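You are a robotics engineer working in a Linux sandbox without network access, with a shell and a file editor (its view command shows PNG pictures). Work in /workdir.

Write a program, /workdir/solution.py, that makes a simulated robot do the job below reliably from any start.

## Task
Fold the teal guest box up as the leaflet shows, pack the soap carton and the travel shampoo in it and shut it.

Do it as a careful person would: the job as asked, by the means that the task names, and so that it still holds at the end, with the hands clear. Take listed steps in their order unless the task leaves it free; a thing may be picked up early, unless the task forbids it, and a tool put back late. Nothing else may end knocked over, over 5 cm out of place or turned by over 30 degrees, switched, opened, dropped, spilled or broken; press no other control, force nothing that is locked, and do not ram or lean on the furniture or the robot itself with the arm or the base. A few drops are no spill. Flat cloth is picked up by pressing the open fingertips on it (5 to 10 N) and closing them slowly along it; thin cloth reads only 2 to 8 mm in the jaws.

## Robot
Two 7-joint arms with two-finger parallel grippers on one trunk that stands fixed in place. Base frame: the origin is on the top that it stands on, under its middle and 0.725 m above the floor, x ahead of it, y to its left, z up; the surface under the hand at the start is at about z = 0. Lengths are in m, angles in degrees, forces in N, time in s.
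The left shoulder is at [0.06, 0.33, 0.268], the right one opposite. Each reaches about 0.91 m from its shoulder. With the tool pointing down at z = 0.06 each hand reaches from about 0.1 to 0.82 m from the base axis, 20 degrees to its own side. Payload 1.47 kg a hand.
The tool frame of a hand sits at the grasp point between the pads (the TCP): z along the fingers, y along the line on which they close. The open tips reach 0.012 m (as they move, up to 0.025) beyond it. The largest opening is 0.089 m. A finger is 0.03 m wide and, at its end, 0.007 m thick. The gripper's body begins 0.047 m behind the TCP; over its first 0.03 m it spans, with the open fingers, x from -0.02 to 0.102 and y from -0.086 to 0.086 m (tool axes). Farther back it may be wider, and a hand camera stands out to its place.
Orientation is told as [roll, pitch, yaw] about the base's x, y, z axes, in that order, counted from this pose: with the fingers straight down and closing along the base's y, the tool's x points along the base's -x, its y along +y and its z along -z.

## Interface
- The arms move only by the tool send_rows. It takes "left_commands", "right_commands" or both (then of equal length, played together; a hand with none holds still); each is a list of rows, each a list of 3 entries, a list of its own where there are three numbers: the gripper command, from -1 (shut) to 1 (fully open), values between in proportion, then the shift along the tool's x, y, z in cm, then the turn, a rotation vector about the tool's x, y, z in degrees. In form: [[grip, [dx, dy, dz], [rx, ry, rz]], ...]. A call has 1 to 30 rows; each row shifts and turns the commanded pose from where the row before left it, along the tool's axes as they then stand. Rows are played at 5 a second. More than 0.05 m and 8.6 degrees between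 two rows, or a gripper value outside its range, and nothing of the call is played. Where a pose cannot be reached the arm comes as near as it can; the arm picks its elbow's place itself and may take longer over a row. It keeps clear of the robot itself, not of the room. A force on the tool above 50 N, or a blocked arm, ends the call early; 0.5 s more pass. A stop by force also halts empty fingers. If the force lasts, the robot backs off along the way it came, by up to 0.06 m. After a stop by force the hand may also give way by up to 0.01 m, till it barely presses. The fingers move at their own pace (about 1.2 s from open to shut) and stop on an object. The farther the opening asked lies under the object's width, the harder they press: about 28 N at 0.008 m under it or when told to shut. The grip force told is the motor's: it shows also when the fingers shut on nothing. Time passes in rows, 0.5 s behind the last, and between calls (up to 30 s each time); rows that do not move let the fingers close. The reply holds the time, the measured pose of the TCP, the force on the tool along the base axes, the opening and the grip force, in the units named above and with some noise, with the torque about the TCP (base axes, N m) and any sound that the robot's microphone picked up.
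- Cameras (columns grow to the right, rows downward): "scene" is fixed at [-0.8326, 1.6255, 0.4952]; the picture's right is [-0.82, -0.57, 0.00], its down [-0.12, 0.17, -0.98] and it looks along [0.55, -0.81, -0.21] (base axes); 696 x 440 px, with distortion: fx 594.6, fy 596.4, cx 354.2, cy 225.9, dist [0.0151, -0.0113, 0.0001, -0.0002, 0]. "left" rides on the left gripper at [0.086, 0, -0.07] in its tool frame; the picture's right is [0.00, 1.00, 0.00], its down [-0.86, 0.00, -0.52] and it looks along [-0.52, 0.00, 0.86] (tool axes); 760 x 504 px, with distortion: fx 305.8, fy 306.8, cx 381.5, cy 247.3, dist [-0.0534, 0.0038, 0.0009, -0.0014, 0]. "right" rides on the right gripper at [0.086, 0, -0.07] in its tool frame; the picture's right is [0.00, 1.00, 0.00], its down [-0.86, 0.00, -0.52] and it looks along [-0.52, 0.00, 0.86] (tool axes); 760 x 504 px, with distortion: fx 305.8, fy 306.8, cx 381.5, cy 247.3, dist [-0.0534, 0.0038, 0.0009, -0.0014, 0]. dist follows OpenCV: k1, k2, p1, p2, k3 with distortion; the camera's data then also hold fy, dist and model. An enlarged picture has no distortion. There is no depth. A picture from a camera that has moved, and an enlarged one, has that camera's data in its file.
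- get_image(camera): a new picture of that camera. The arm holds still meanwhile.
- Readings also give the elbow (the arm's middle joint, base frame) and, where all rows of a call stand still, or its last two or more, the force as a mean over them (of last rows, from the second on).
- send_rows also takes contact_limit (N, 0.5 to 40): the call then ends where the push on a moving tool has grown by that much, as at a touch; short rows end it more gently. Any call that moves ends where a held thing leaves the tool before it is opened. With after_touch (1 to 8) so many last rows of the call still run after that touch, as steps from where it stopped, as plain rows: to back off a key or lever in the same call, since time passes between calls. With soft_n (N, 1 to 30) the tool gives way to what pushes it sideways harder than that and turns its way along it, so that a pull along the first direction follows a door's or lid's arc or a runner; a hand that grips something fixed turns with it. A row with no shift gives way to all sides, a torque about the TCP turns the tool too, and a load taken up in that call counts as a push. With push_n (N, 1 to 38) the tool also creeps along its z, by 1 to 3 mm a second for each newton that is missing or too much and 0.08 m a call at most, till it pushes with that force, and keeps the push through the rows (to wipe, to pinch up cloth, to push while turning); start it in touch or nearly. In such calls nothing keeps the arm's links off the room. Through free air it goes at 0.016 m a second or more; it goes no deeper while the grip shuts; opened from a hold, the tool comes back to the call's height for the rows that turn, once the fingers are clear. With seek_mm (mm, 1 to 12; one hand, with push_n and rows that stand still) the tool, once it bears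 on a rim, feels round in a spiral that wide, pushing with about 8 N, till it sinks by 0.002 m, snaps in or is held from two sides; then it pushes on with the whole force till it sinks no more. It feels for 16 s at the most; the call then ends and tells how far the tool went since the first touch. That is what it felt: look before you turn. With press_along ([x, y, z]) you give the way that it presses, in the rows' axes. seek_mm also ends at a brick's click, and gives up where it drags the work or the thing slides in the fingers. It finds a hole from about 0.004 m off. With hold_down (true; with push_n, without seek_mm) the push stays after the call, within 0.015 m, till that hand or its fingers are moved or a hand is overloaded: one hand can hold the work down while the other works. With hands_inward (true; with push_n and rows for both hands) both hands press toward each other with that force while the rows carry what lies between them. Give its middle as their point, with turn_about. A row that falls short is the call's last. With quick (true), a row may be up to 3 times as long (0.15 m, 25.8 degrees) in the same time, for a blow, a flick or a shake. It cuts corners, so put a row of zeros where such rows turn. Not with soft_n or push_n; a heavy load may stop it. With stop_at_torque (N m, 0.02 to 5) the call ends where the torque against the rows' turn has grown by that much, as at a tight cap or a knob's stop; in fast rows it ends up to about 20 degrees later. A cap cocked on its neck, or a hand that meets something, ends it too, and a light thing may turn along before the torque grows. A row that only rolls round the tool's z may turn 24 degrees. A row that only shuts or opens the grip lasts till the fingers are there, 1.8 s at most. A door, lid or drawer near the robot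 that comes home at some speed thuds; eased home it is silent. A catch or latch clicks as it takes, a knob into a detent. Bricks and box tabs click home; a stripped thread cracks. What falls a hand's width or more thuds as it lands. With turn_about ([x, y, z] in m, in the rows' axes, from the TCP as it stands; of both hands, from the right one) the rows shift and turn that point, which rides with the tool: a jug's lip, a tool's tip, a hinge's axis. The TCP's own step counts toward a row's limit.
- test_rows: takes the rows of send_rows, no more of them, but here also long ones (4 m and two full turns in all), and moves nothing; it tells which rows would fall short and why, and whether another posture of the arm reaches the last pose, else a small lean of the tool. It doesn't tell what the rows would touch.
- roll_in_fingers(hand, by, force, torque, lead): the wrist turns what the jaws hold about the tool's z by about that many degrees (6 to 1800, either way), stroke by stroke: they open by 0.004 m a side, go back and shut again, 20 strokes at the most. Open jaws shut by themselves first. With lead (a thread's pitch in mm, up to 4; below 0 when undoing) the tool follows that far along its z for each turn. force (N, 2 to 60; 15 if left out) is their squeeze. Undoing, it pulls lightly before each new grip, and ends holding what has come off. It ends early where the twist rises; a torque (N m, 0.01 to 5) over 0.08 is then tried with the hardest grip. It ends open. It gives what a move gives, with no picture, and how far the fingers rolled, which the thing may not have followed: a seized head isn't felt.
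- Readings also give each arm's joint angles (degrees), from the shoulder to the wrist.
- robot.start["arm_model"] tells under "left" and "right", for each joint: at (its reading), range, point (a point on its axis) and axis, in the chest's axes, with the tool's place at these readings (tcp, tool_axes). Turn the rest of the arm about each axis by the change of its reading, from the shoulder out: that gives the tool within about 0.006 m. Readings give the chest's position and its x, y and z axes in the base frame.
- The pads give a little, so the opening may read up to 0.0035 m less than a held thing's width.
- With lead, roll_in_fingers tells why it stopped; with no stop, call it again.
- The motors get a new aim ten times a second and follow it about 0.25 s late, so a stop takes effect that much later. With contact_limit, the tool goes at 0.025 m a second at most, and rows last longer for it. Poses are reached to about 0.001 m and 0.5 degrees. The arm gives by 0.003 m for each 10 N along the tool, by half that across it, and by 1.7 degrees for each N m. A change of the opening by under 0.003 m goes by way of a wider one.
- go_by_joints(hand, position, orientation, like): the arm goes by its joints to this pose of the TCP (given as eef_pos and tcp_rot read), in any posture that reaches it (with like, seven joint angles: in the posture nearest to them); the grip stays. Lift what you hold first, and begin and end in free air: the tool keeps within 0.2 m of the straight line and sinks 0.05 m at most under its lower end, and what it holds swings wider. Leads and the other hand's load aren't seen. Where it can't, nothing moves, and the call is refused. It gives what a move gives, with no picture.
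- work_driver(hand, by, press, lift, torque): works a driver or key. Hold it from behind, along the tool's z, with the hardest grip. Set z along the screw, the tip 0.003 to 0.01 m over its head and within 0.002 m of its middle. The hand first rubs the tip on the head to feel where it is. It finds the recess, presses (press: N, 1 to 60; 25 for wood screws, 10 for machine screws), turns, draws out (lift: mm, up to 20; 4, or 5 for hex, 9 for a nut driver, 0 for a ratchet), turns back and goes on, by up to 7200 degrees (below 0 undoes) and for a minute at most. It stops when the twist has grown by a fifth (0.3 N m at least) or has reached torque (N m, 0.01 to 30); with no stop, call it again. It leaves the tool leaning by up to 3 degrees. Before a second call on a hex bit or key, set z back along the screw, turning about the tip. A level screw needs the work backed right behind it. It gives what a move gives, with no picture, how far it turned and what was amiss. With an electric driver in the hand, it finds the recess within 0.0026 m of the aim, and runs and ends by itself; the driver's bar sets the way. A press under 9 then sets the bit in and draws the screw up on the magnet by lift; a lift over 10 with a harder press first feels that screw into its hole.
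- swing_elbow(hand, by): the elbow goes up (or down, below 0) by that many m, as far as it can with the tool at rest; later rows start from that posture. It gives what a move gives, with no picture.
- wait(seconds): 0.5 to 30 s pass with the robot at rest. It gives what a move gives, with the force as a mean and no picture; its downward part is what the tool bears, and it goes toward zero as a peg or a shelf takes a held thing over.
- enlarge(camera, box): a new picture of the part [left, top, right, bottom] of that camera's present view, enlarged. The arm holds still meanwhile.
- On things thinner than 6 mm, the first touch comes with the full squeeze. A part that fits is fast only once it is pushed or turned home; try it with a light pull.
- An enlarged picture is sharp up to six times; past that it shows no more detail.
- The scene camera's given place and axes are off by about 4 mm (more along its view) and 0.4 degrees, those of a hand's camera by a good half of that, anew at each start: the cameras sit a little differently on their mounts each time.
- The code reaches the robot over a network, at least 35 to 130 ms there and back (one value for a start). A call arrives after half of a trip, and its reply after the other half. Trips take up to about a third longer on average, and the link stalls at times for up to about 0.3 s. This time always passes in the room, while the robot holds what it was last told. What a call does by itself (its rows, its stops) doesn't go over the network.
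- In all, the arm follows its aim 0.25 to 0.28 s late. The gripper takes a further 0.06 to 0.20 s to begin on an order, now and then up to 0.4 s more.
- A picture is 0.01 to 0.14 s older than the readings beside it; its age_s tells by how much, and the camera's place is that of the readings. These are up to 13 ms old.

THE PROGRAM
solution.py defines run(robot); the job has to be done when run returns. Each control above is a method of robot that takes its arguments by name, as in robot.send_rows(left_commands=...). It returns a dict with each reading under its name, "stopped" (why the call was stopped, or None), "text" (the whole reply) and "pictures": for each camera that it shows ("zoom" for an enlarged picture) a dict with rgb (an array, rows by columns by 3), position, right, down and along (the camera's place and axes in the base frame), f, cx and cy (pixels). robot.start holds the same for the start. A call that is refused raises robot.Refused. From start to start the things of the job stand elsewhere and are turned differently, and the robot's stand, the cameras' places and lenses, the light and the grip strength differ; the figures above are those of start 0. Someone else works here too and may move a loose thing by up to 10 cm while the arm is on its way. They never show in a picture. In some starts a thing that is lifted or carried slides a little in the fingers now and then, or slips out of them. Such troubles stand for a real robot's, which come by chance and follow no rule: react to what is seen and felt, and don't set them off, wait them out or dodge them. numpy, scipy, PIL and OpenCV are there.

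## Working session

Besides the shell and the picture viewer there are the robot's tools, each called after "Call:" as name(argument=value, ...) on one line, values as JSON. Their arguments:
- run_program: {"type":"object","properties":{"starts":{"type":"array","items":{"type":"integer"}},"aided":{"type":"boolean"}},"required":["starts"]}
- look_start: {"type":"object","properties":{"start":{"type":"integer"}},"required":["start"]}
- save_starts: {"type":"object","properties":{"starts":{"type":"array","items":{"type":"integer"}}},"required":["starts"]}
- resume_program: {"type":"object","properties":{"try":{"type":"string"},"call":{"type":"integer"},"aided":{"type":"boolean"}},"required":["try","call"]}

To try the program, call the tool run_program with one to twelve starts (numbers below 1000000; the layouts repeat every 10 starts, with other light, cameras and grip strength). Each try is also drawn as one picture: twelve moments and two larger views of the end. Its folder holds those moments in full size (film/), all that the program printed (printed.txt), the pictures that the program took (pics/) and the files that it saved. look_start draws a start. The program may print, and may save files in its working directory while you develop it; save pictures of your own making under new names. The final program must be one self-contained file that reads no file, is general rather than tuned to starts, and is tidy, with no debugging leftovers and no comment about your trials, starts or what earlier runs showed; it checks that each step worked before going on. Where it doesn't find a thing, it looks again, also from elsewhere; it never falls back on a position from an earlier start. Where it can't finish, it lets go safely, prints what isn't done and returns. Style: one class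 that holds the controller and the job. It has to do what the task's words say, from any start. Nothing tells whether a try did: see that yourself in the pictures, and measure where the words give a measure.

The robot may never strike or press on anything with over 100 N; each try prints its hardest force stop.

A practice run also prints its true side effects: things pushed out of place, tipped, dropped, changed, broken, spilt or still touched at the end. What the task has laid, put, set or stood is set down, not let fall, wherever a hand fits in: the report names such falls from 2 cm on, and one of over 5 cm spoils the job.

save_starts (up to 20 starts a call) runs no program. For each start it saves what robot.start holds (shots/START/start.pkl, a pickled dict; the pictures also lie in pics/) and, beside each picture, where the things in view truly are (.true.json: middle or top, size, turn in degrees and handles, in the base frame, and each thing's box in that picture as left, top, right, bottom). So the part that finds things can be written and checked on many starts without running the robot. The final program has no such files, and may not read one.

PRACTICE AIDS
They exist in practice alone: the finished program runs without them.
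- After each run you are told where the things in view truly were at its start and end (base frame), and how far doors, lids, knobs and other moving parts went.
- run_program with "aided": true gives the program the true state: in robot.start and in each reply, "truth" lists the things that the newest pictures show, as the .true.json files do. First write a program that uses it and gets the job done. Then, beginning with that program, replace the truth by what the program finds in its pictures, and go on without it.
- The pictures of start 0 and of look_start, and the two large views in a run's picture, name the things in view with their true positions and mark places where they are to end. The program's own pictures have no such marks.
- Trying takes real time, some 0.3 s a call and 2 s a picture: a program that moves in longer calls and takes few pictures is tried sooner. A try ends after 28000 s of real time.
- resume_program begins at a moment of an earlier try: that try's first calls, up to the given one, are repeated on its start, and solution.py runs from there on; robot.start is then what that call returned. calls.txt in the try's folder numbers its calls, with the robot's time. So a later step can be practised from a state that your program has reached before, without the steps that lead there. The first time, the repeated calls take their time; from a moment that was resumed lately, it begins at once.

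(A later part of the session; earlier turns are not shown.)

```bash
cd /workdir; for s in 300 301 302 303 304 305 306 307 308 309 319 329; do echo "== $s"; awk '/\] travel<roll_side/{f=1} f{print} /lock_side: |MISHAP/{if(f) exit}' runs/044_start$s/log.txt | grep -vE "set_gap|let_go|travel<|true_up" | sed -E 's/ p=\[[^]]*\]//; s/ j=\[[^]]*\]//; s/<lock_side<lock_walls//; s/<roll_side<lock_side//; s/ +/ /g; s/ [0-9]+s\]//; s/row [0-9]+ \((left|right) hand\): the held thing left the tool/HELD/; s/box=\[[^,]*, [^,]*, /z=/' | python3 -c "
import sys,re
L=sys.stdin.read().split('\n'); side='L' if any(' r b=' in l for l in L) else 'R'
for l in L:
    if l.startswith(' <'): l=l.split('tilt=')[0][:40]+'tilt='+l.split('tilt=')[-1][:2]+' '+' '.join(re.findall(r'\b(?:'+side+r'(?:OW|WT|IW|BE|FE)|BW|FW)=-?\d+',l))
    if l: print(l[:140])
"; done
```

```text
== 300
[306 roll_side l b=[76.2 0.2 66.9] e=[-0.2 0.3 0.6]/0 F=[0.1, 0.7, -0.3] w=48.1 
[307 roll_side l b=[76.2 0.2 66.8] e=[-0.2 0.3 0.5]/0 F=[0.1, 0.9, -0.2] w=48.1 
 <308> outer up: z=0.002] yaw=90.0 tilt=1  BW=88 RBE=89 RFE=89 RIW=17 ROW=87 RWT=43
[309 roll_side l b=[83.2 0.7 15.7] e=[-0.7 0.7 -0.3]/0 F=[0.2, -0.6, 1.1] w=34.7 
[310 roll_side l b=[82.9 0.8 15.5] e=[-0.8 0.4 -0.5]/0 F=[-0.6, -1.0, 0.2] w=20.1 
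[311 stroke_down l b=[88.8 1. 15.3] e=[-1. 0.5 -0.7]/0 F=[0.4, -0.4, -0.3] w=6.3 
 <312> shut: z=0.003] yaw=90.0 tilt=1  BW=88 RBE=90 RFE=90 RIW=115 ROW=90 RWT=65
[313 stroke_down l b=[87.1 -0.3 7.3] e=[ 0.3 -0.6 2.3]/0 F=[0.2, 1.0, 5.4] w=6.3 
 <314> pulled: z=0.002] yaw=90.0 tilt=0  BW=89 RBE=90 RFE=90 RIW=111 ROW=90 RWT=69
 <317> lock_side: z=0.002] yaw=91.0 tilt=1  BW=88 RBE=87 RFE=84 RIW=63 ROW=60 RWT=48
== 301
[260 roll_side l b=[76. 0.3 65.9] e=[-0.3 0.1 -0.4]/0 F=[0.1, 0.0, 0.3] w=48.4 
[261 roll_side l b=[76.1 0.3 65.7] e=[-0.3 0.2 -0.6]/0 F=[-0.2, 0.0, -0.2] w=48.4 
 <262> outer up: z=0.001] yaw=88.0 tilt=0  BW=89 RBE=89 RFE=89 RIW=19 ROW=86 RWT=43
[263 roll_side l b=[82.2 0.6 23.9] e=[-0.6 -0.3 7.9]/0 F=[-0.1, -0.5, 1.1] w=21.4 HELD
[264 roll_side l b=[82.9 0. 17.2] e=[0. 0.4 1.2]/0 F=[-0.1, -1.3, -0.1] w=20.5 
[265 stroke_down l b=[88. 0.1 16.8] e=[-0.1 -0.3 0.8]/0 F=[-0.6, 0.7, -0.4] w=6.3 
 <266> shut: z=0.001] yaw=88.0 tilt=0  BW=89 RBE=90 RFE=90 RIW=109 ROW=90 RWT=71
[267 stroke_down l b=[87.9 -1.6 8.6] e=[ 1.5 -0.7 3.6]/0 F=[-0.4, 2.2, 8.3] w=6.3 
 <268> pulled: z=0.001] yaw=88.0 tilt=0  BW=89 RBE=90 RFE=90 RIW=102 ROW=90 RWT=78
 <271> lock_side: z=0.001] yaw=88.0 tilt=0  BW=89 RBE=90 RFE=90 RIW=101 ROW=90 RWT=78
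== 302
[286 roll_side l b=[76.2 -1.2 66. ] e=[ 1.2 0.4 -0.3]/0 F=[0.8, 0.5, -0.5] w=47.5 
[287 roll_side l b=[75.8 -1. 66.1] e=[ 1. 0. -0.2]/0 F=[0.2, 0.8, -0.1] w=47.5 O=[ 0 -1 3] 
 <288> outer up: z=0.001] yaw=89.0 tilt=0  BW=90 RBE=89 RFE=89 RIW=13 ROW=87 RWT=47
[289 roll_side l b=[82.3 -0.1 15.6] e=[ 0.1 -0.2 -0.4]/0 F=[1.2, -1.6, -0.3] w=19.6 O=[0 1 3] 
[290 roll_side l b=[82.3 -0.1 15.6] e=[ 0.1 -0.2 -0.4]/0 F=[0.7, -1.0, 1.4] w=19.6 
[291 stroke_down l b=[88.8 0.3 15.3] e=[-0.3 0.5 -0.7]/0 F=[0.0, -1.2, 1.2] w=6.3 
 <292> shut: z=0.002] yaw=89.0 tilt=0  BW=90 RBE=90 RFE=90 RIW=112 ROW=90 RWT=69
[293 stroke_down l b=[87.1 -2.1 7.6] e=[ 2.1 -0.6 2.6]/0 F=[-1.3, 0.3, 5.3] w=6.3 O=[0 1 3] 
 <294> pulled: z=0.001] yaw=89.0 tilt=0  BW=90 RBE=90 RFE=90 RIW=98 ROW=90 RWT=82
 <297> lock_side: z=0.001] yaw=89.0 tilt=0  RBE=90 RFE=90 RIW=97 ROW=90 RWT=82
== 303
[295 roll_side r b=[-76.2 -0.2 66.1] e=[ 0.2 -0.4 -0.2]/0 F=[-0.1, -1.1, -0.6] w=47.5 
[296 roll_side r b=[-76.1 -0.1 66. ] e=[ 0.1 -0.3 -0.3]/0 F=[0.4, -0.3, 0.1] w=47.5 
 <297> outer up: z=0.002] yaw=91.0 tilt=1  BW=88 LBE=89 LFE=89 LIW=14 LOW=88 LWT=46
[298 roll_side r b=[-82.4 0.8 16.2] e=[-0.8 0. 0.2]/0 F=[0.2, 1.3, 1.5] w=20.3 
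[299 roll_side r b=[-82.3 0.7 16.3] e=[-0.7 0.1 0.3]/0 F=[0.6, 1.1, 0.8] w=20.3 
[300 stroke_down r b=[-89. 0.5 16. ] e=[-0.5 -0.7 -0. ]/0 F=[0.2, -1.7, 0.1] w=6.2 
 <301> shut: z=0.003] yaw=92.0 tilt=1  BW=88 LBE=90 LFE=90 LIW=117 LOW=90 LWT=62
[302 stroke_down r b=[-87.4 -0.9 8.1] e=[0.9 0.2 3.1]/0 F=[-2.3, -2.0, 8.9] w=6.2 
 <303> pulled: z=0.002] yaw=92.0 tilt=1  BW=89 LBE=90 LFE=90 LIW=110 LOW=90 LWT=70
 <306> lock_side: z=0.002] yaw=91.0 tilt=1  BW=88 LBE=87 LFE=86 LIW=63 LOW=60 LWT=49
== 304
[358 roll_side l b=[75.8 0.9 67. ] e=[-0.9 -0. 0.7]/0 F=[-0.2, 0.5, 0.4] w=48.6 
[359 roll_side l b=[75.8 0.9 67. ] e=[-0.9 -0. 0.7]/0 F=[0.0, -0.5, 0.3] w=48.6 
 <360> outer up: z=0.001] yaw=89.0 tilt=0  BW=89 RBE=89 RFE=89 RIW=14 ROW=88 RWT=45
[361 roll_side l b=[82. -0.4 25.7] e=[ 0.3 -0.5 9.7]/0 F=[0.2, 0.5, -0.1] w=21.2 HELD
[362 roll_side l b=[81.6 -1.2 22.1] e=[ 1.1 -0.9 6.1]/0 F=[-0.5, 0.8, -1.4] w=21.2 HELD
[363 roll_side l b=[81.5 -1.1 17.8] e=[ 1. -1. 1.8]/0 F=[1.4, 0.6, 0.9] w=20.6 
[364 stroke_down l b=[88.6 0.2 15.4] e=[-0.2 0.3 -0.6]/0 F=[1.0, 2.4, 0.7] w=6.4 
 <365> shut: z=0.001] yaw=89.0 tilt=0  BW=89 RBE=90 RFE=90 RIW=119 ROW=90 RWT=61
[366 stroke_down l b=[87.8 -1. 8.9] e=[ 1. -0.2 3.9]/0 F=[0.5, 5.4, 8.5] w=6.4 O=[-1 -2 0] 
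 <367> pulled: z=0.001] yaw=89.0 tilt=0  BW=89 RBE=90 RFE=90 RIW=115 ROW=90 RWT=65
 <370> lock_side: z=0.001] yaw=90.0 tilt=0  BW=89 RBE=87 RFE=86 RIW=64 ROW=59 RWT=47
== 305
[301 roll_side r b=[-76.4 -0.4 66.3] e=[ 0.5 -0.5 0.1]/0 F=[1.1, -0.4, 0.4] w=48.3 
[302 roll_side r b=[-76.5 -0.3 66.2] e=[ 0.4 -0.6 -0. ]/0 F=[1.3, 0.0, -0.6] w=48.3 
 <303> outer up: z=0.002] yaw=93.0 tilt=1  BW=89 LBE=89 LFE=89 LIW=14 LOW=87 LWT=49
[304 roll_side r b=[-81.4 -0.8 26.1] e=[ 0.8 1.1 10.1]/0 F=[-1.5, 0.5, 1.8] w=21.3 HELD
[305 roll_side r b=[-83.1 -0.9 16.5] e=[ 0.9 -0.5 0.5]/0 F=[0.0, 1.0, 2.0] w=20.5 
[306 stroke_down r b=[-88.3 -1.1 15.6] e=[ 1.1 -0. -0.4]/0 F=[0.0, 0.5, 0.2] w=6.9 
 <307> shut: z=0.002] yaw=93.0 tilt=1  BW=88 LBE=90 LFE=90 LIW=119 LOW=90 LWT=60
[308 stroke_down r b=[-87.6 -2.1 9.3] e=[2.1 0.6 4.3]/0 F=[0.6, -2.6, 8.2] w=6.3 
 <309> pulled: z=0.001] yaw=93.0 tilt=0  BW=89 LBE=90 LFE=90 LIW=112 LOW=90 LWT=68
 <312> lock_side: z=0.001] yaw=92.0 tilt=0  BW=89 LBE=87 LFE=86 LIW=64 LOW=60 LWT=48
== 306
[254 roll_side r b=[-75.9 -0.8 66.6] e=[ 0.8 -0.1 0.3]/0 F=[-0.2, -0.2, -0.2] w=47.7 
[255 roll_side r b=[-75.9 -0.8 66.6] e=[ 0.8 -0.1 0.3]/0 F=[0.8, 0.2, -0.3] w=47.7 
 <256> outer up: z=0.002] yaw=90.0 tilt=1  BW=89 LBE=89 LFE=89 LIW=19 LOW=86 LWT=45
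[257 roll_side r b=[-83. 0.4 15.4] e=[-0.4 -0.5 -0.6]/0 F=[0.5, 1.1, -1.2] w=19.6 
[258 roll_side r b=[-82.9 0.4 15.3] e=[-0.4 -0.4 -0.7]/0 F=[0.4, 1.6, -0.2] w=19.6 
[259 stroke_down r b=[-87.9 0.3 15.3] e=[-0.3 0.3 -0.7]/0 F=[-0.4, 1.6, -0.4] w=6.6 
 <260> shut: z=0.002] yaw=90.0 tilt=1  BW=88 LBE=90 LFE=90 LIW=108 LOW=90 LWT=72
[261 stroke_down r b=[-86.9 -0.8 7.5] e=[0.8 1.7 2.5]/0 F=[-0.7, 0.1, 7.9] w=6.6 
 <262> pulled: z=0.001] yaw=90.0 tilt=0  BW=89 LBE=90 LFE=90 LIW=101 LOW=90 LWT=80
 <265> lock_side: z=0.002] yaw=90.0 tilt=0  BW=89 LBE=90 LFE=90 LIW=99 LOW=90 LWT=80
== 307
[241 roll_side l b=[75.4 0.7 66.6] e=[-0.7 -0.4 0.3]/0 F=[-0.7, 1.2, -0.5] w=48.4 
[242 roll_side l b=[75.4 0.7 66.6] e=[-0.7 -0.4 0.3]/0 F=[-0.3, 0.0, 0.2] w=48.4 
 <243> outer up: z=0.001] yaw=89.0 tilt=0  BW=89 RBE=89 RFE=89 RIW=15 ROW=88 RWT=43
[244 roll_side l b=[82. 0.1 20. ] e=[-0.1 -0.5 4. ]/0 F=[0.5, 0.7, -1.1] w=20.8 HELD
[245 roll_side l b=[81.3 -0.4 18.4] e=[ 0.4 -1.2 2.4]/0 F=[-0.8, 0.3, 3.4] w=20.0 
[246 stroke_down l b=[87.7 -0.3 16.7] e=[ 0.3 -0.6 0.7]/0 F=[-0.1, 2.3, -0.3] w=6.9 O=[-1 -2 0] 
 <247> shut: z=0.001] yaw=89.0 tilt=0  BW=89 RBE=90 RFE=90 RIW=120 ROW=90 RWT=59
[248 stroke_down l b=[88.1 -1.2 7.8] e=[ 1.2 -0.7 2.8]/0 F=[2.0, 3.4, 5.6] w=6.5 
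 <249> pulled: z=0.001] yaw=88.0 tilt=0  BW=89 RBE=90 RFE=90 RIW=118 ROW=90 RWT=62
 <252> lock_side: z=0.001] yaw=89.0 tilt=0  BW=89 RBE=87 RFE=85 RIW=66 ROW=58 RWT=46
== 308
[294 roll_side r b=[-76.3 -0.5 66.8] e=[ 0.5 -0.4 0.5]/0 F=[-0.1, -0.4, -0.3] w=47.5 O=[-2 0 7] 
[295 roll_side r b=[-76.2 -0.6 66.8] e=[ 0.6 -0.3 0.5]/0 F=[-0.1, -1.0, 0.1] w=47.5 O=[ 0 -1 8] 
 <296> outer up: z=0.001] yaw=92.0 tilt=0  BW=84 LBE=89 LFE=89 LIW=16 LOW=88 LWT=42
[297 roll_side r b=[-81.7 -1.2 25.2] e=[1.2 0.8 9.2]/0 F=[0.0, 0.8, 0.9] w=31.6 HELD
[298 roll_side r b=[-82.9 0.1 14.7] e=[-0.1 -0.4 -1.3]/0 F=[0.7, -1.1, 0.6] w=19.2 
[299 stroke_down r b=[-88.5 -0.9 14.5] e=[ 0.9 -0.2 -1.5]/0 F=[0.2, -2.8, 0.6] w=6.7 
 <300> shut: z=0.001] yaw=92.0 tilt=0  BW=84 LBE=90 LFE=90 LIW=116 LOW=90 LWT=64
[301 stroke_down r b=[-88.1 -1.6 6.8] e=[ 1.6 -0. 1.8]/0 F=[1.5, -2.4, 4.6] w=6.7 O=[-1 3 0] 
 <302> pulled: z=0.001] yaw=92.0 tilt=0  BW=84 LBE=90 LFE=90 LIW=112 LOW=90 LWT=68
 <305> lock_side: z=0.001] yaw=91.0 tilt=0  BW=84 LBE=84 LFE=87 LIW=64 LOW=59 LWT=47
== 309
[264 roll_side l b=[75.4 0.6 66.2] e=[-0.6 -0.5 -0.1]/0 F=[1.4, 0.7, 0.7] w=48.5 
[265 roll_side l b=[75.4 0.6 66.2] e=[-0.6 -0.5 -0.1]/0 F=[0.1, -0.6, 0.2] w=48.5 
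 <266> outer up: z=0.001] yaw=89.0 tilt=0  BW=89 RBE=90 RFE=89 RIW=14 ROW=89 RWT=44
[267 roll_side l b=[75.7 0.6 38. ] e=[-0.6 -6.8 22. ]/0 F=[-0.4, 0.6, 0.1] w=32.6 HELD
[268 roll_side l b=[82. 0.1 24.4] e=[-0.1 -0.5 8.4]/0 F=[-0.1, 0.3, 0.7] w=20.1 HELD
[269 roll_side l b=[82. -0.2 16.9] e=[ 0.2 -0.5 0.9]/0 F=[-0.3, 1.1, 1.5] w=20.1 
[270 stroke_down l b=[88.7 -0.1 16.3] e=[0.1 0.4 0.3]/0 F=[-0.6, 0.6, 0.5] w=6.5 
 <271> shut: z=0.001] yaw=89.0 tilt=0  BW=89 RBE=90 RFE=90 RIW=110 ROW=90 RWT=70
[272 stroke_down l b=[87.6 -1.3 8.6] e=[ 1.3 -0.3 3.6]/0 F=[-0.2, 3.3, 8.4] w=6.5 O=[ 0 -4 0] 
 <273> pulled: z=0.001] yaw=89.0 tilt=0  BW=89 RBE=90 RFE=90 RIW=99 ROW=90 RWT=81
 <276> lock_side: z=0.001] yaw=89.0 tilt=0  BW=89 RBE=90 RFE=90 RIW=98 ROW=90 RWT=81
== 319
[275 roll_side l b=[76.4 0.5 66.9] e=[-0.5 0.5 0.6]/0 F=[0.2, 1.0, 0.0] w=48.4 
[276 roll_side l b=[76.4 0.5 66.9] e=[-0.5 0.5 0.6]/0 F=[0.4, 0.3, 0.2] w=48.4 
 <277> outer up: z=0.002] yaw=91.0 tilt=1  BW=89 RBE=89 RFE=89 RIW=16 ROW=88 RWT=43
[278 roll_side l b=[83.4 -0.7 14.7] e=[ 0.7 0.9 -1.3]/0 F=[-0.9, -1.7, -0.8] w=20.3 
[279 roll_side l b=[83.3 -0.8 14.9] e=[ 0.8 0.8 -1.1]/0 F=[-0.1, -1.9, 0.1] w=20.3 
[280 stroke_down l b=[89.1 -0.3 15.3] e=[ 0.3 0.8 -0.7]/0 F=[1.4, 0.7, 0.4] w=6.5 
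 <281> shut: z=0.003] yaw=90.0 tilt=1  BW=89 RBE=90 RFE=90 RIW=114 ROW=90 RWT=66
[282 stroke_down l b=[86.7 -1.3 9.1] e=[ 1.3 -0.7 4.1]/0 F=[-0.6, 2.6, 9.5] w=6.5 
 <283> pulled: z=0.002] yaw=90.0 tilt=0  BW=90 RBE=90 RFE=90 RIW=104 ROW=90 RWT=76
 <286> lock_side: z=0.002] yaw=90.0 tilt=1  BW=89 RBE=90 RFE=90 RIW=102 ROW=90 RWT=77
== 329
[266 roll_side l b=[74.9 0. 66. ] e=[-0. -1. -0.3]/0 F=[-0.2, 1.1, -0.5] w=48.3 
[267 roll_side l b=[74.8 -0.2 66.2] e=[ 0.2 -1.1 -0.1]/0 F=[0.6, 1.1, -0.8] w=48.3 
 <268> outer up: z=0.001] yaw=88.0 tilt=0  BW=89 RBE=90 RFE=90 RIW=12 ROW=89 RWT=45
[269 roll_side l b=[76.5 0.4 38.2] e=[-0.6 -6. 22.2]/0 F=[-1.3, -0.3, 0.3] w=30.4 HELD
[270 roll_side l b=[82.4 -0.1 16.3] e=[ 0.1 -0.1 0.3]/0 F=[-1.2, -0.9, 0.2] w=20.1 
[271 stroke_down l b=[89.1 -1.3 15.7] e=[ 1.4 0.8 -0.3]/0 F=[-0.8, -1.9, -0.3] w=6.4 
 <272> shut: z=0.002] yaw=88.0 tilt=0  BW=89 FW=83 RBE=90 RFE=90 RIW=107 ROW=90 RWT=73
[273 stroke_down l b=[87.2 -2.3 9.8] e=[ 2.2 -0.2 4.8]/0 F=[-2.6, 1.7, 9.3] w=6.4 
 <274> pulled: z=0.001] yaw=88.0 tilt=0  BW=89 FW=84 RBE=90 RFE=90 RIW=99 ROW=90 RWT=82
 <277> lock_side: z=0.001] yaw=88.0 tilt=0  BW=90 RBE=90 RFE=90 RIW=98 ROW=90 RWT=82
```

```bash
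cd /workdir/dev; wc -l src/*; cat src/50_walls.py
```

```text
   222 src/00_head.py
   373 src/10_arms.py
    51 src/20_card.py
   348 src/25_see.py
    66 src/30_look.py
   333 src/40_flat.py
   140 src/50_walls.py
   154 src/60_items.py
   140 src/70_lid.py
    69 src/80_job.py
    80 src/90_dbg.py
  1976 total
    # ------------------------------------------------------------------ setting up the walls

    def ear_grasp(self, side, wall, lean, camera):
        """A pinch on a back ear with the back wall at the angle `wall` and the hand leaning forward."""
        tip = self.on_panel(("back ear", side), [side * 114.5, 85.3, CARD / 2], folds={"back": wall, ("back ear", side): 90}).tip
        return Pose(tip, turn(self.axes[:, 0], lean) @ tool(camera * self.axes[:, 1]), 0.0)

    def raise_back(self, side):
        """Swings the back wall up by its ears, hand over hand. The hand opposite `side` keeps hold."""
        first, second = HANDS[side < 0], HANDS[side > 0]
        start = np.clip(self.folds["back"], 0, 40)
        lower = [self.ear_grasp(side, wall, wall - 5, 1) for wall in np.linspace(start, 45, 10)]
        upper = [self.ear_grasp(-side, wall, wall - 63, -1) for wall in np.linspace(45, 90, 10)]
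        self.make_room(first, self.at(0, 0))
        self.pinch(first, lower[0], lower, gap=0.035)
        self.move(first, *lower[1:], spin=20)
        self.folds.update(back=45.0, lid=-50.0)
        self.pinch(second, upper[0], upper, gap=0.035)
        self.let_go(first)
        self.rise(first, 0.12)
        self.move(second, *upper[1:], spin=20)
        self.folds.update(back=89.0, lid=-40.0)

    def straddle(self, side, outer, lean, gap):
        """A pose over a side wall, given the outer fingertip's place (u, z) and the lean outward."""
        half = 500 * gap
        tip = self.at(side * (outer[0] - half * cosd(lean)), 0, outer[1] + half * sind(lean))
        return Pose(tip, turn(self.axes[:, 1], side * lean) @ tool(-self.axes[:, 1]), gap)

    def side_grasp(self, side, gap):
        """Low over a finished side wall."""
        return self.straddle(side, (HALF_U - 2.35, 16), 0, 0.0)._replace(gap=gap)

    def roll_side(self, side):
        """One finger raises the outer wall; the other rolls the inner wall over and strokes it down into its slots."""
        hand, lean, raising = HANDS[side < 0], 52, []
        for angle in np.linspace(self.folds["outer", side] - 3, 89, 14):
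            slope, below = max(angle, 90 - lean), np.interp(angle, [25, 60], [6, 10])
            u = HALF_U + WALL * cosd(angle) - below * cosd(slope) + 1.2
            z = WALL * sind(angle) - below * sind(slope)
            raising.append(self.straddle(side, (u, max(z, 8)), lean, OPEN))
        overhang = max(WALL * cosd(self.side_angle(side)) / 1000, 0.0)
        beside = raising[0]._replace(tip=raising[0].tip + side * self.axes[:, 0] * (0.016 + overhang))
        # The fingers follow their orders late: in small steps the outer one keeps the wall up all the same.
        tipping = [self.straddle(side, (92.5, 49), lean - 6 * share, OPEN - 0.041 * share) for share in np.linspace(0, 1, 13)]
        rolling = [self.straddle(side, (92.5, z), tilt, gap) for z, tilt, gap in (
            (49, 22, 0.044), (43, 0, 0.039), (37, 0, 0.032), (32, 0, 0.026), (23, 0, 0.02), (16, 0, 0.02)) for _ in range(3)]
        self.travel(hand, beside, beside.tip[2] + 0.08, then=raising + tipping[-1:] + rolling)
        self.rolled[side] = self.clicks
        self.peek('beside', hand)  #dbg
        self.move(hand, *raising, *tipping, *tipping[-1:] * 2, speed=0.04, spin=20)
        self.peek('outer up', hand)  #dbg
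        if self.width(hand) > tipping[-1].gap + 0.006 or self.move(hand, *rolling, speed=0.03, spin=20, contact_limit=25):
            self.let_go(hand, 0.07)
            raise Failed("a side wall jammed between the fingers")
        self.stroke_down(side)

    def stroke_down(self, side):
        """Fingers astride a rolled side wall squeeze it and draw its inner wall down."""
        hand, loose, tight = HANDS[side < 0], self.side_grasp(side, 0.012), self.side_grasp(side, 0.0047)
        self.move(hand, *[loose] * 3, *[tight] * 4, speed=0.03)
        self.centre = self.centre + self.axes[:, 0] * (self.axes[:, 0] @ (self.measured(hand).tip - tight.tip))
        self.peek('shut', hand)  #dbg
        self.move(hand, lifted(tight, -0.011), speed=0.012)
        self.peek('pulled', hand)  #dbg
        self.folds.update({(part, side): 90.0 for part in SIDE_WALL})
        self.let_go(hand, 0.03)

    def press_rim(self, side):
        """Open fingers press a side wall's tabs home; they stay there and hold the box."""
        hand = HANDS[side < 0]
        above = Pose(self.at(side * 88, 0, 68), tool(side * self.axes[:, 0]), 0.06)
        self.travel(hand, above, 0.08)
        self.move(hand, *[lifted(above, -0.015)] * 3, speed=0.015)
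        self.peek('pressed', hand)  #dbg

    def tabs_heard(self, side):
        return self.clicks - self.rolled[side]

    def rolled_over(self, side):
        return self.tabs_heard(side) or self.folds["outer", side] > 72 and self.side_angle(side) > 200

    def press_home(self, side):
        """Presses on a rolled side wall, a little harder each time, till both its tabs have clicked."""
        hand = HANDS[side < 0]
        self.press_rim(side)
        for deeper in (0.0, 0.001, 0.001, 0.0):
            if self.tabs_heard(side) < 2:
                self.move(hand, *[self.shifted(hand, -Z * deeper)] * 3)

    def note_locked(self, side):
        self.locked.append(side)
        for folds in (self.folds, self.last_seen):
            folds.update({(part, side): 90.0 for part in SIDE_WALL}, front=84.5, back=88.5)

    def lock_side(self, side):
        self.roll_side(side)
        self.confirm(HANDS[side < 0])
        if not self.rolled_over(side):
            raise Failed("a side wall did not roll over")
        self.press_home(side)
        if self.tabs_heard(side) < 2:
            raise Failed("the tabs of a side wall did not click home")
        self.note_locked(side)

    def mend(self, side):
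        """After a failed roll: a wall that stays up is stroked down and pressed again. One that sprang back is left
        to be rolled again, with its rim creased anew if that crease has given way or this has happened before."""
        if not self.rolled_over(side):
            del self.rolled[side]
            self.failed_rolls += 1
            if self.side_angle(side) - self.folds["outer", side] < 90 or self.failed_rolls % 2 == 0:
                self.crease_rim_till_it_stays(side, anew=True)
            return
        if self.tabs_heard(side) < 2:
            astride = self.side_grasp(side, 0.035)
            self.travel(HANDS[side < 0], lifted(astride, 0.07), 0.09, then=[astride])
            self.move(HANDS[side < 0], astride, speed=0.025, contact_limit=15)
            self.stroke_down(side)
        self.press_home(side)
        self.note_locked(side)

    def lock_walls(self):
        self.bring_to(BOX_WORK, 0.01 if self.rolled else 0.02)
        for side in set(self.rolled) - set(self.locked):
            self.mend(side)
        if not self.locked:
            self.raise_back(self.roomy_side)
            self.lock_side(self.roomy_side)
            self.let_go(HANDS[self.roomy_side > 0])
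        elif len(self.locked) == 1:
            self.press_rim(self.locked[0])
        if len(self.locked) == 1:
            self.lock_side(-self.locked[0])
        self.play({hand: self.line(self.aim[hand], [self.shifted(hand, Z * 0.05)]) for hand in HANDS})
        self.confirm(HANDS[self.roomy_side < 0])

    def set_up_walls(self):
        self.repeat(self.lock_walls, lambda: len(self.locked) == 2, "the side walls do not lock", tries=5)
```

```bash
cd /workdir/dev; diff src_043/50_walls.py src_044/50_walls.py; cat e.py; cat lg.sh
```

```text
32c32
<         return self.straddle(side, (HALF_U - 2.35, 12), 0, 0.0)._replace(gap=gap)
---
>         return self.straddle(side, (HALF_U - 2.35, 16), 0, 0.0)._replace(gap=gap)
42,46c42,49
<         beside = raising[0]._replace(tip=raising[0].tip + side * self.axes[:, 0] * 0.016)
<         closing = [self.straddle(side, (92.5, z), tilt, gap) for z, tilt, gap in (
<             (49, 46, 0.048), (49, 22, 0.044), (43, 0, 0.039), (32, 0, 0.026), (22, 0, 0.02), (12, 0, 0.02))
<             for _ in range(3)]
<         self.travel(hand, beside, beside.tip[2] + 0.08, then=raising + closing)
---
>         overhang = max(WALL * cosd(self.side_angle(side)) / 1000, 0.0)
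>         beside = raising[0]._replace(tip=raising[0].tip + side * self.axes[:, 0] * (0.016 + overhang))
>         # The fingers follow their orders late: in small steps the outer one keeps the wall up all the same.
>         tipping = [self.straddle(side, (92.5, 49), lean - 6 * share, OPEN - 0.041 * share) for share in np.linspace(0, 1, 13)]
>         rolling = [self.straddle(side, (92.5, z), tilt, gap) for z, tilt, gap in (
>             (49, 22, 0.044), (43, 0, 0.039), (37, 0, 0.032), (32, 0, 0.026), (23, 0, 0.02), (16, 0, 0.02)) for _ in range(3)]
>         self.travel(hand, beside, beside.tip[2] + 0.08, then=raising + tipping[-1:] + rolling)
>         self.rolled[side] = self.clicks
48c51
<         self.move(hand, *raising, *closing[:3], speed=0.04, spin=20)
---
>         self.move(hand, *raising, *tipping, *tipping[-1:] * 2, speed=0.04, spin=20)
50,51c53,55
<         if self.move(hand, *closing[3:], speed=0.03, spin=20, contact_limit=25):
<             return self.let_go(hand, 0.06)
---
>         if self.width(hand) > tipping[-1].gap + 0.006 or self.move(hand, *rolling, speed=0.03, spin=20, contact_limit=25):
>             self.let_go(hand, 0.07)
>             raise Failed("a side wall jammed between the fingers")
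56c60
<         hand, loose, tight = HANDS[side < 0], self.side_grasp(side, 0.012), self.side_grasp(side, 0.0055)
---
>         hand, loose, tight = HANDS[side < 0], self.side_grasp(side, 0.012), self.side_grasp(side, 0.0047)
60,61c64
<         self.move(hand, *[loose] * 2, *[lifted(loose, 0.01)] * 2, *[lifted(tight, 0.01)] * 3, speed=0.03)
<         self.move(hand, lifted(tight, -0.002), speed=0.012)
---
>         self.move(hand, lifted(tight, -0.011), speed=0.012)
94d96
<         self.rolled[side] = self.clicks
105c107,108
<         """After a failed roll: a wall that stays up is stroked down and pressed again, any other has its rim creased anew."""
---
>         """After a failed roll: a wall that stays up is stroked down and pressed again. One that sprang back is left
>         to be rolled again, with its rim creased anew if that crease has given way or this has happened before."""
107d109
<             self.crease_rim(side)
108a111,113
>             self.failed_rolls += 1
>             if self.side_angle(side) - self.folds["outer", side] < 90 or self.failed_rolls % 2 == 0:
>                 self.crease_rim_till_it_stays(side, anew=True)
119c124
<         self.bring_to(BOX_WORK, 0.02)
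---
>         self.bring_to(BOX_WORK, 0.01 if self.rolled else 0.02)
import os, re, sys, traceback
PEEK = {'outer up', 'shut', 'pulled'}
def run(robot):
    j = Job(robot)
    try: j.do()
    except Exception as e:
        j.log(traceback.format_exc()); print('CRASH', j.robot.n, repr(e))
#!/bin/bash
# lg.sh RUN FROM TO [grep -v pattern]; env J=1 keeps joints, P=1 keeps p
L=/workdir/runs/$1/log.txt
awk -v a=$2 -v b=$3 '{s=$0; if(s ~ /^ *[\[<][0-9]/){sub(/^ *[\[<]/,"",s); n=s+0} if(n>=a&&n<=b)print}' $L | if [ -z "$P" ]; then sed 's/p=\[[^]]*\] //'; else sed 's/ b=\[[^]]*\]//'; fi | if [ -z "$J" ]; then sed 's/ j=\[[^]]*\]//'; else cat; fi | sed 's/<once//; s/<repeat//; s/<set_up_walls//; s/^\[\([0-9]*\) [0-9]*s\]/\1/; s/  */ /g; s/, /,/g; s/\[ /[/g; s/ \]/]/g' | grep -v "${4:-ZZZ}" | cut -c1-${W:-170}
```

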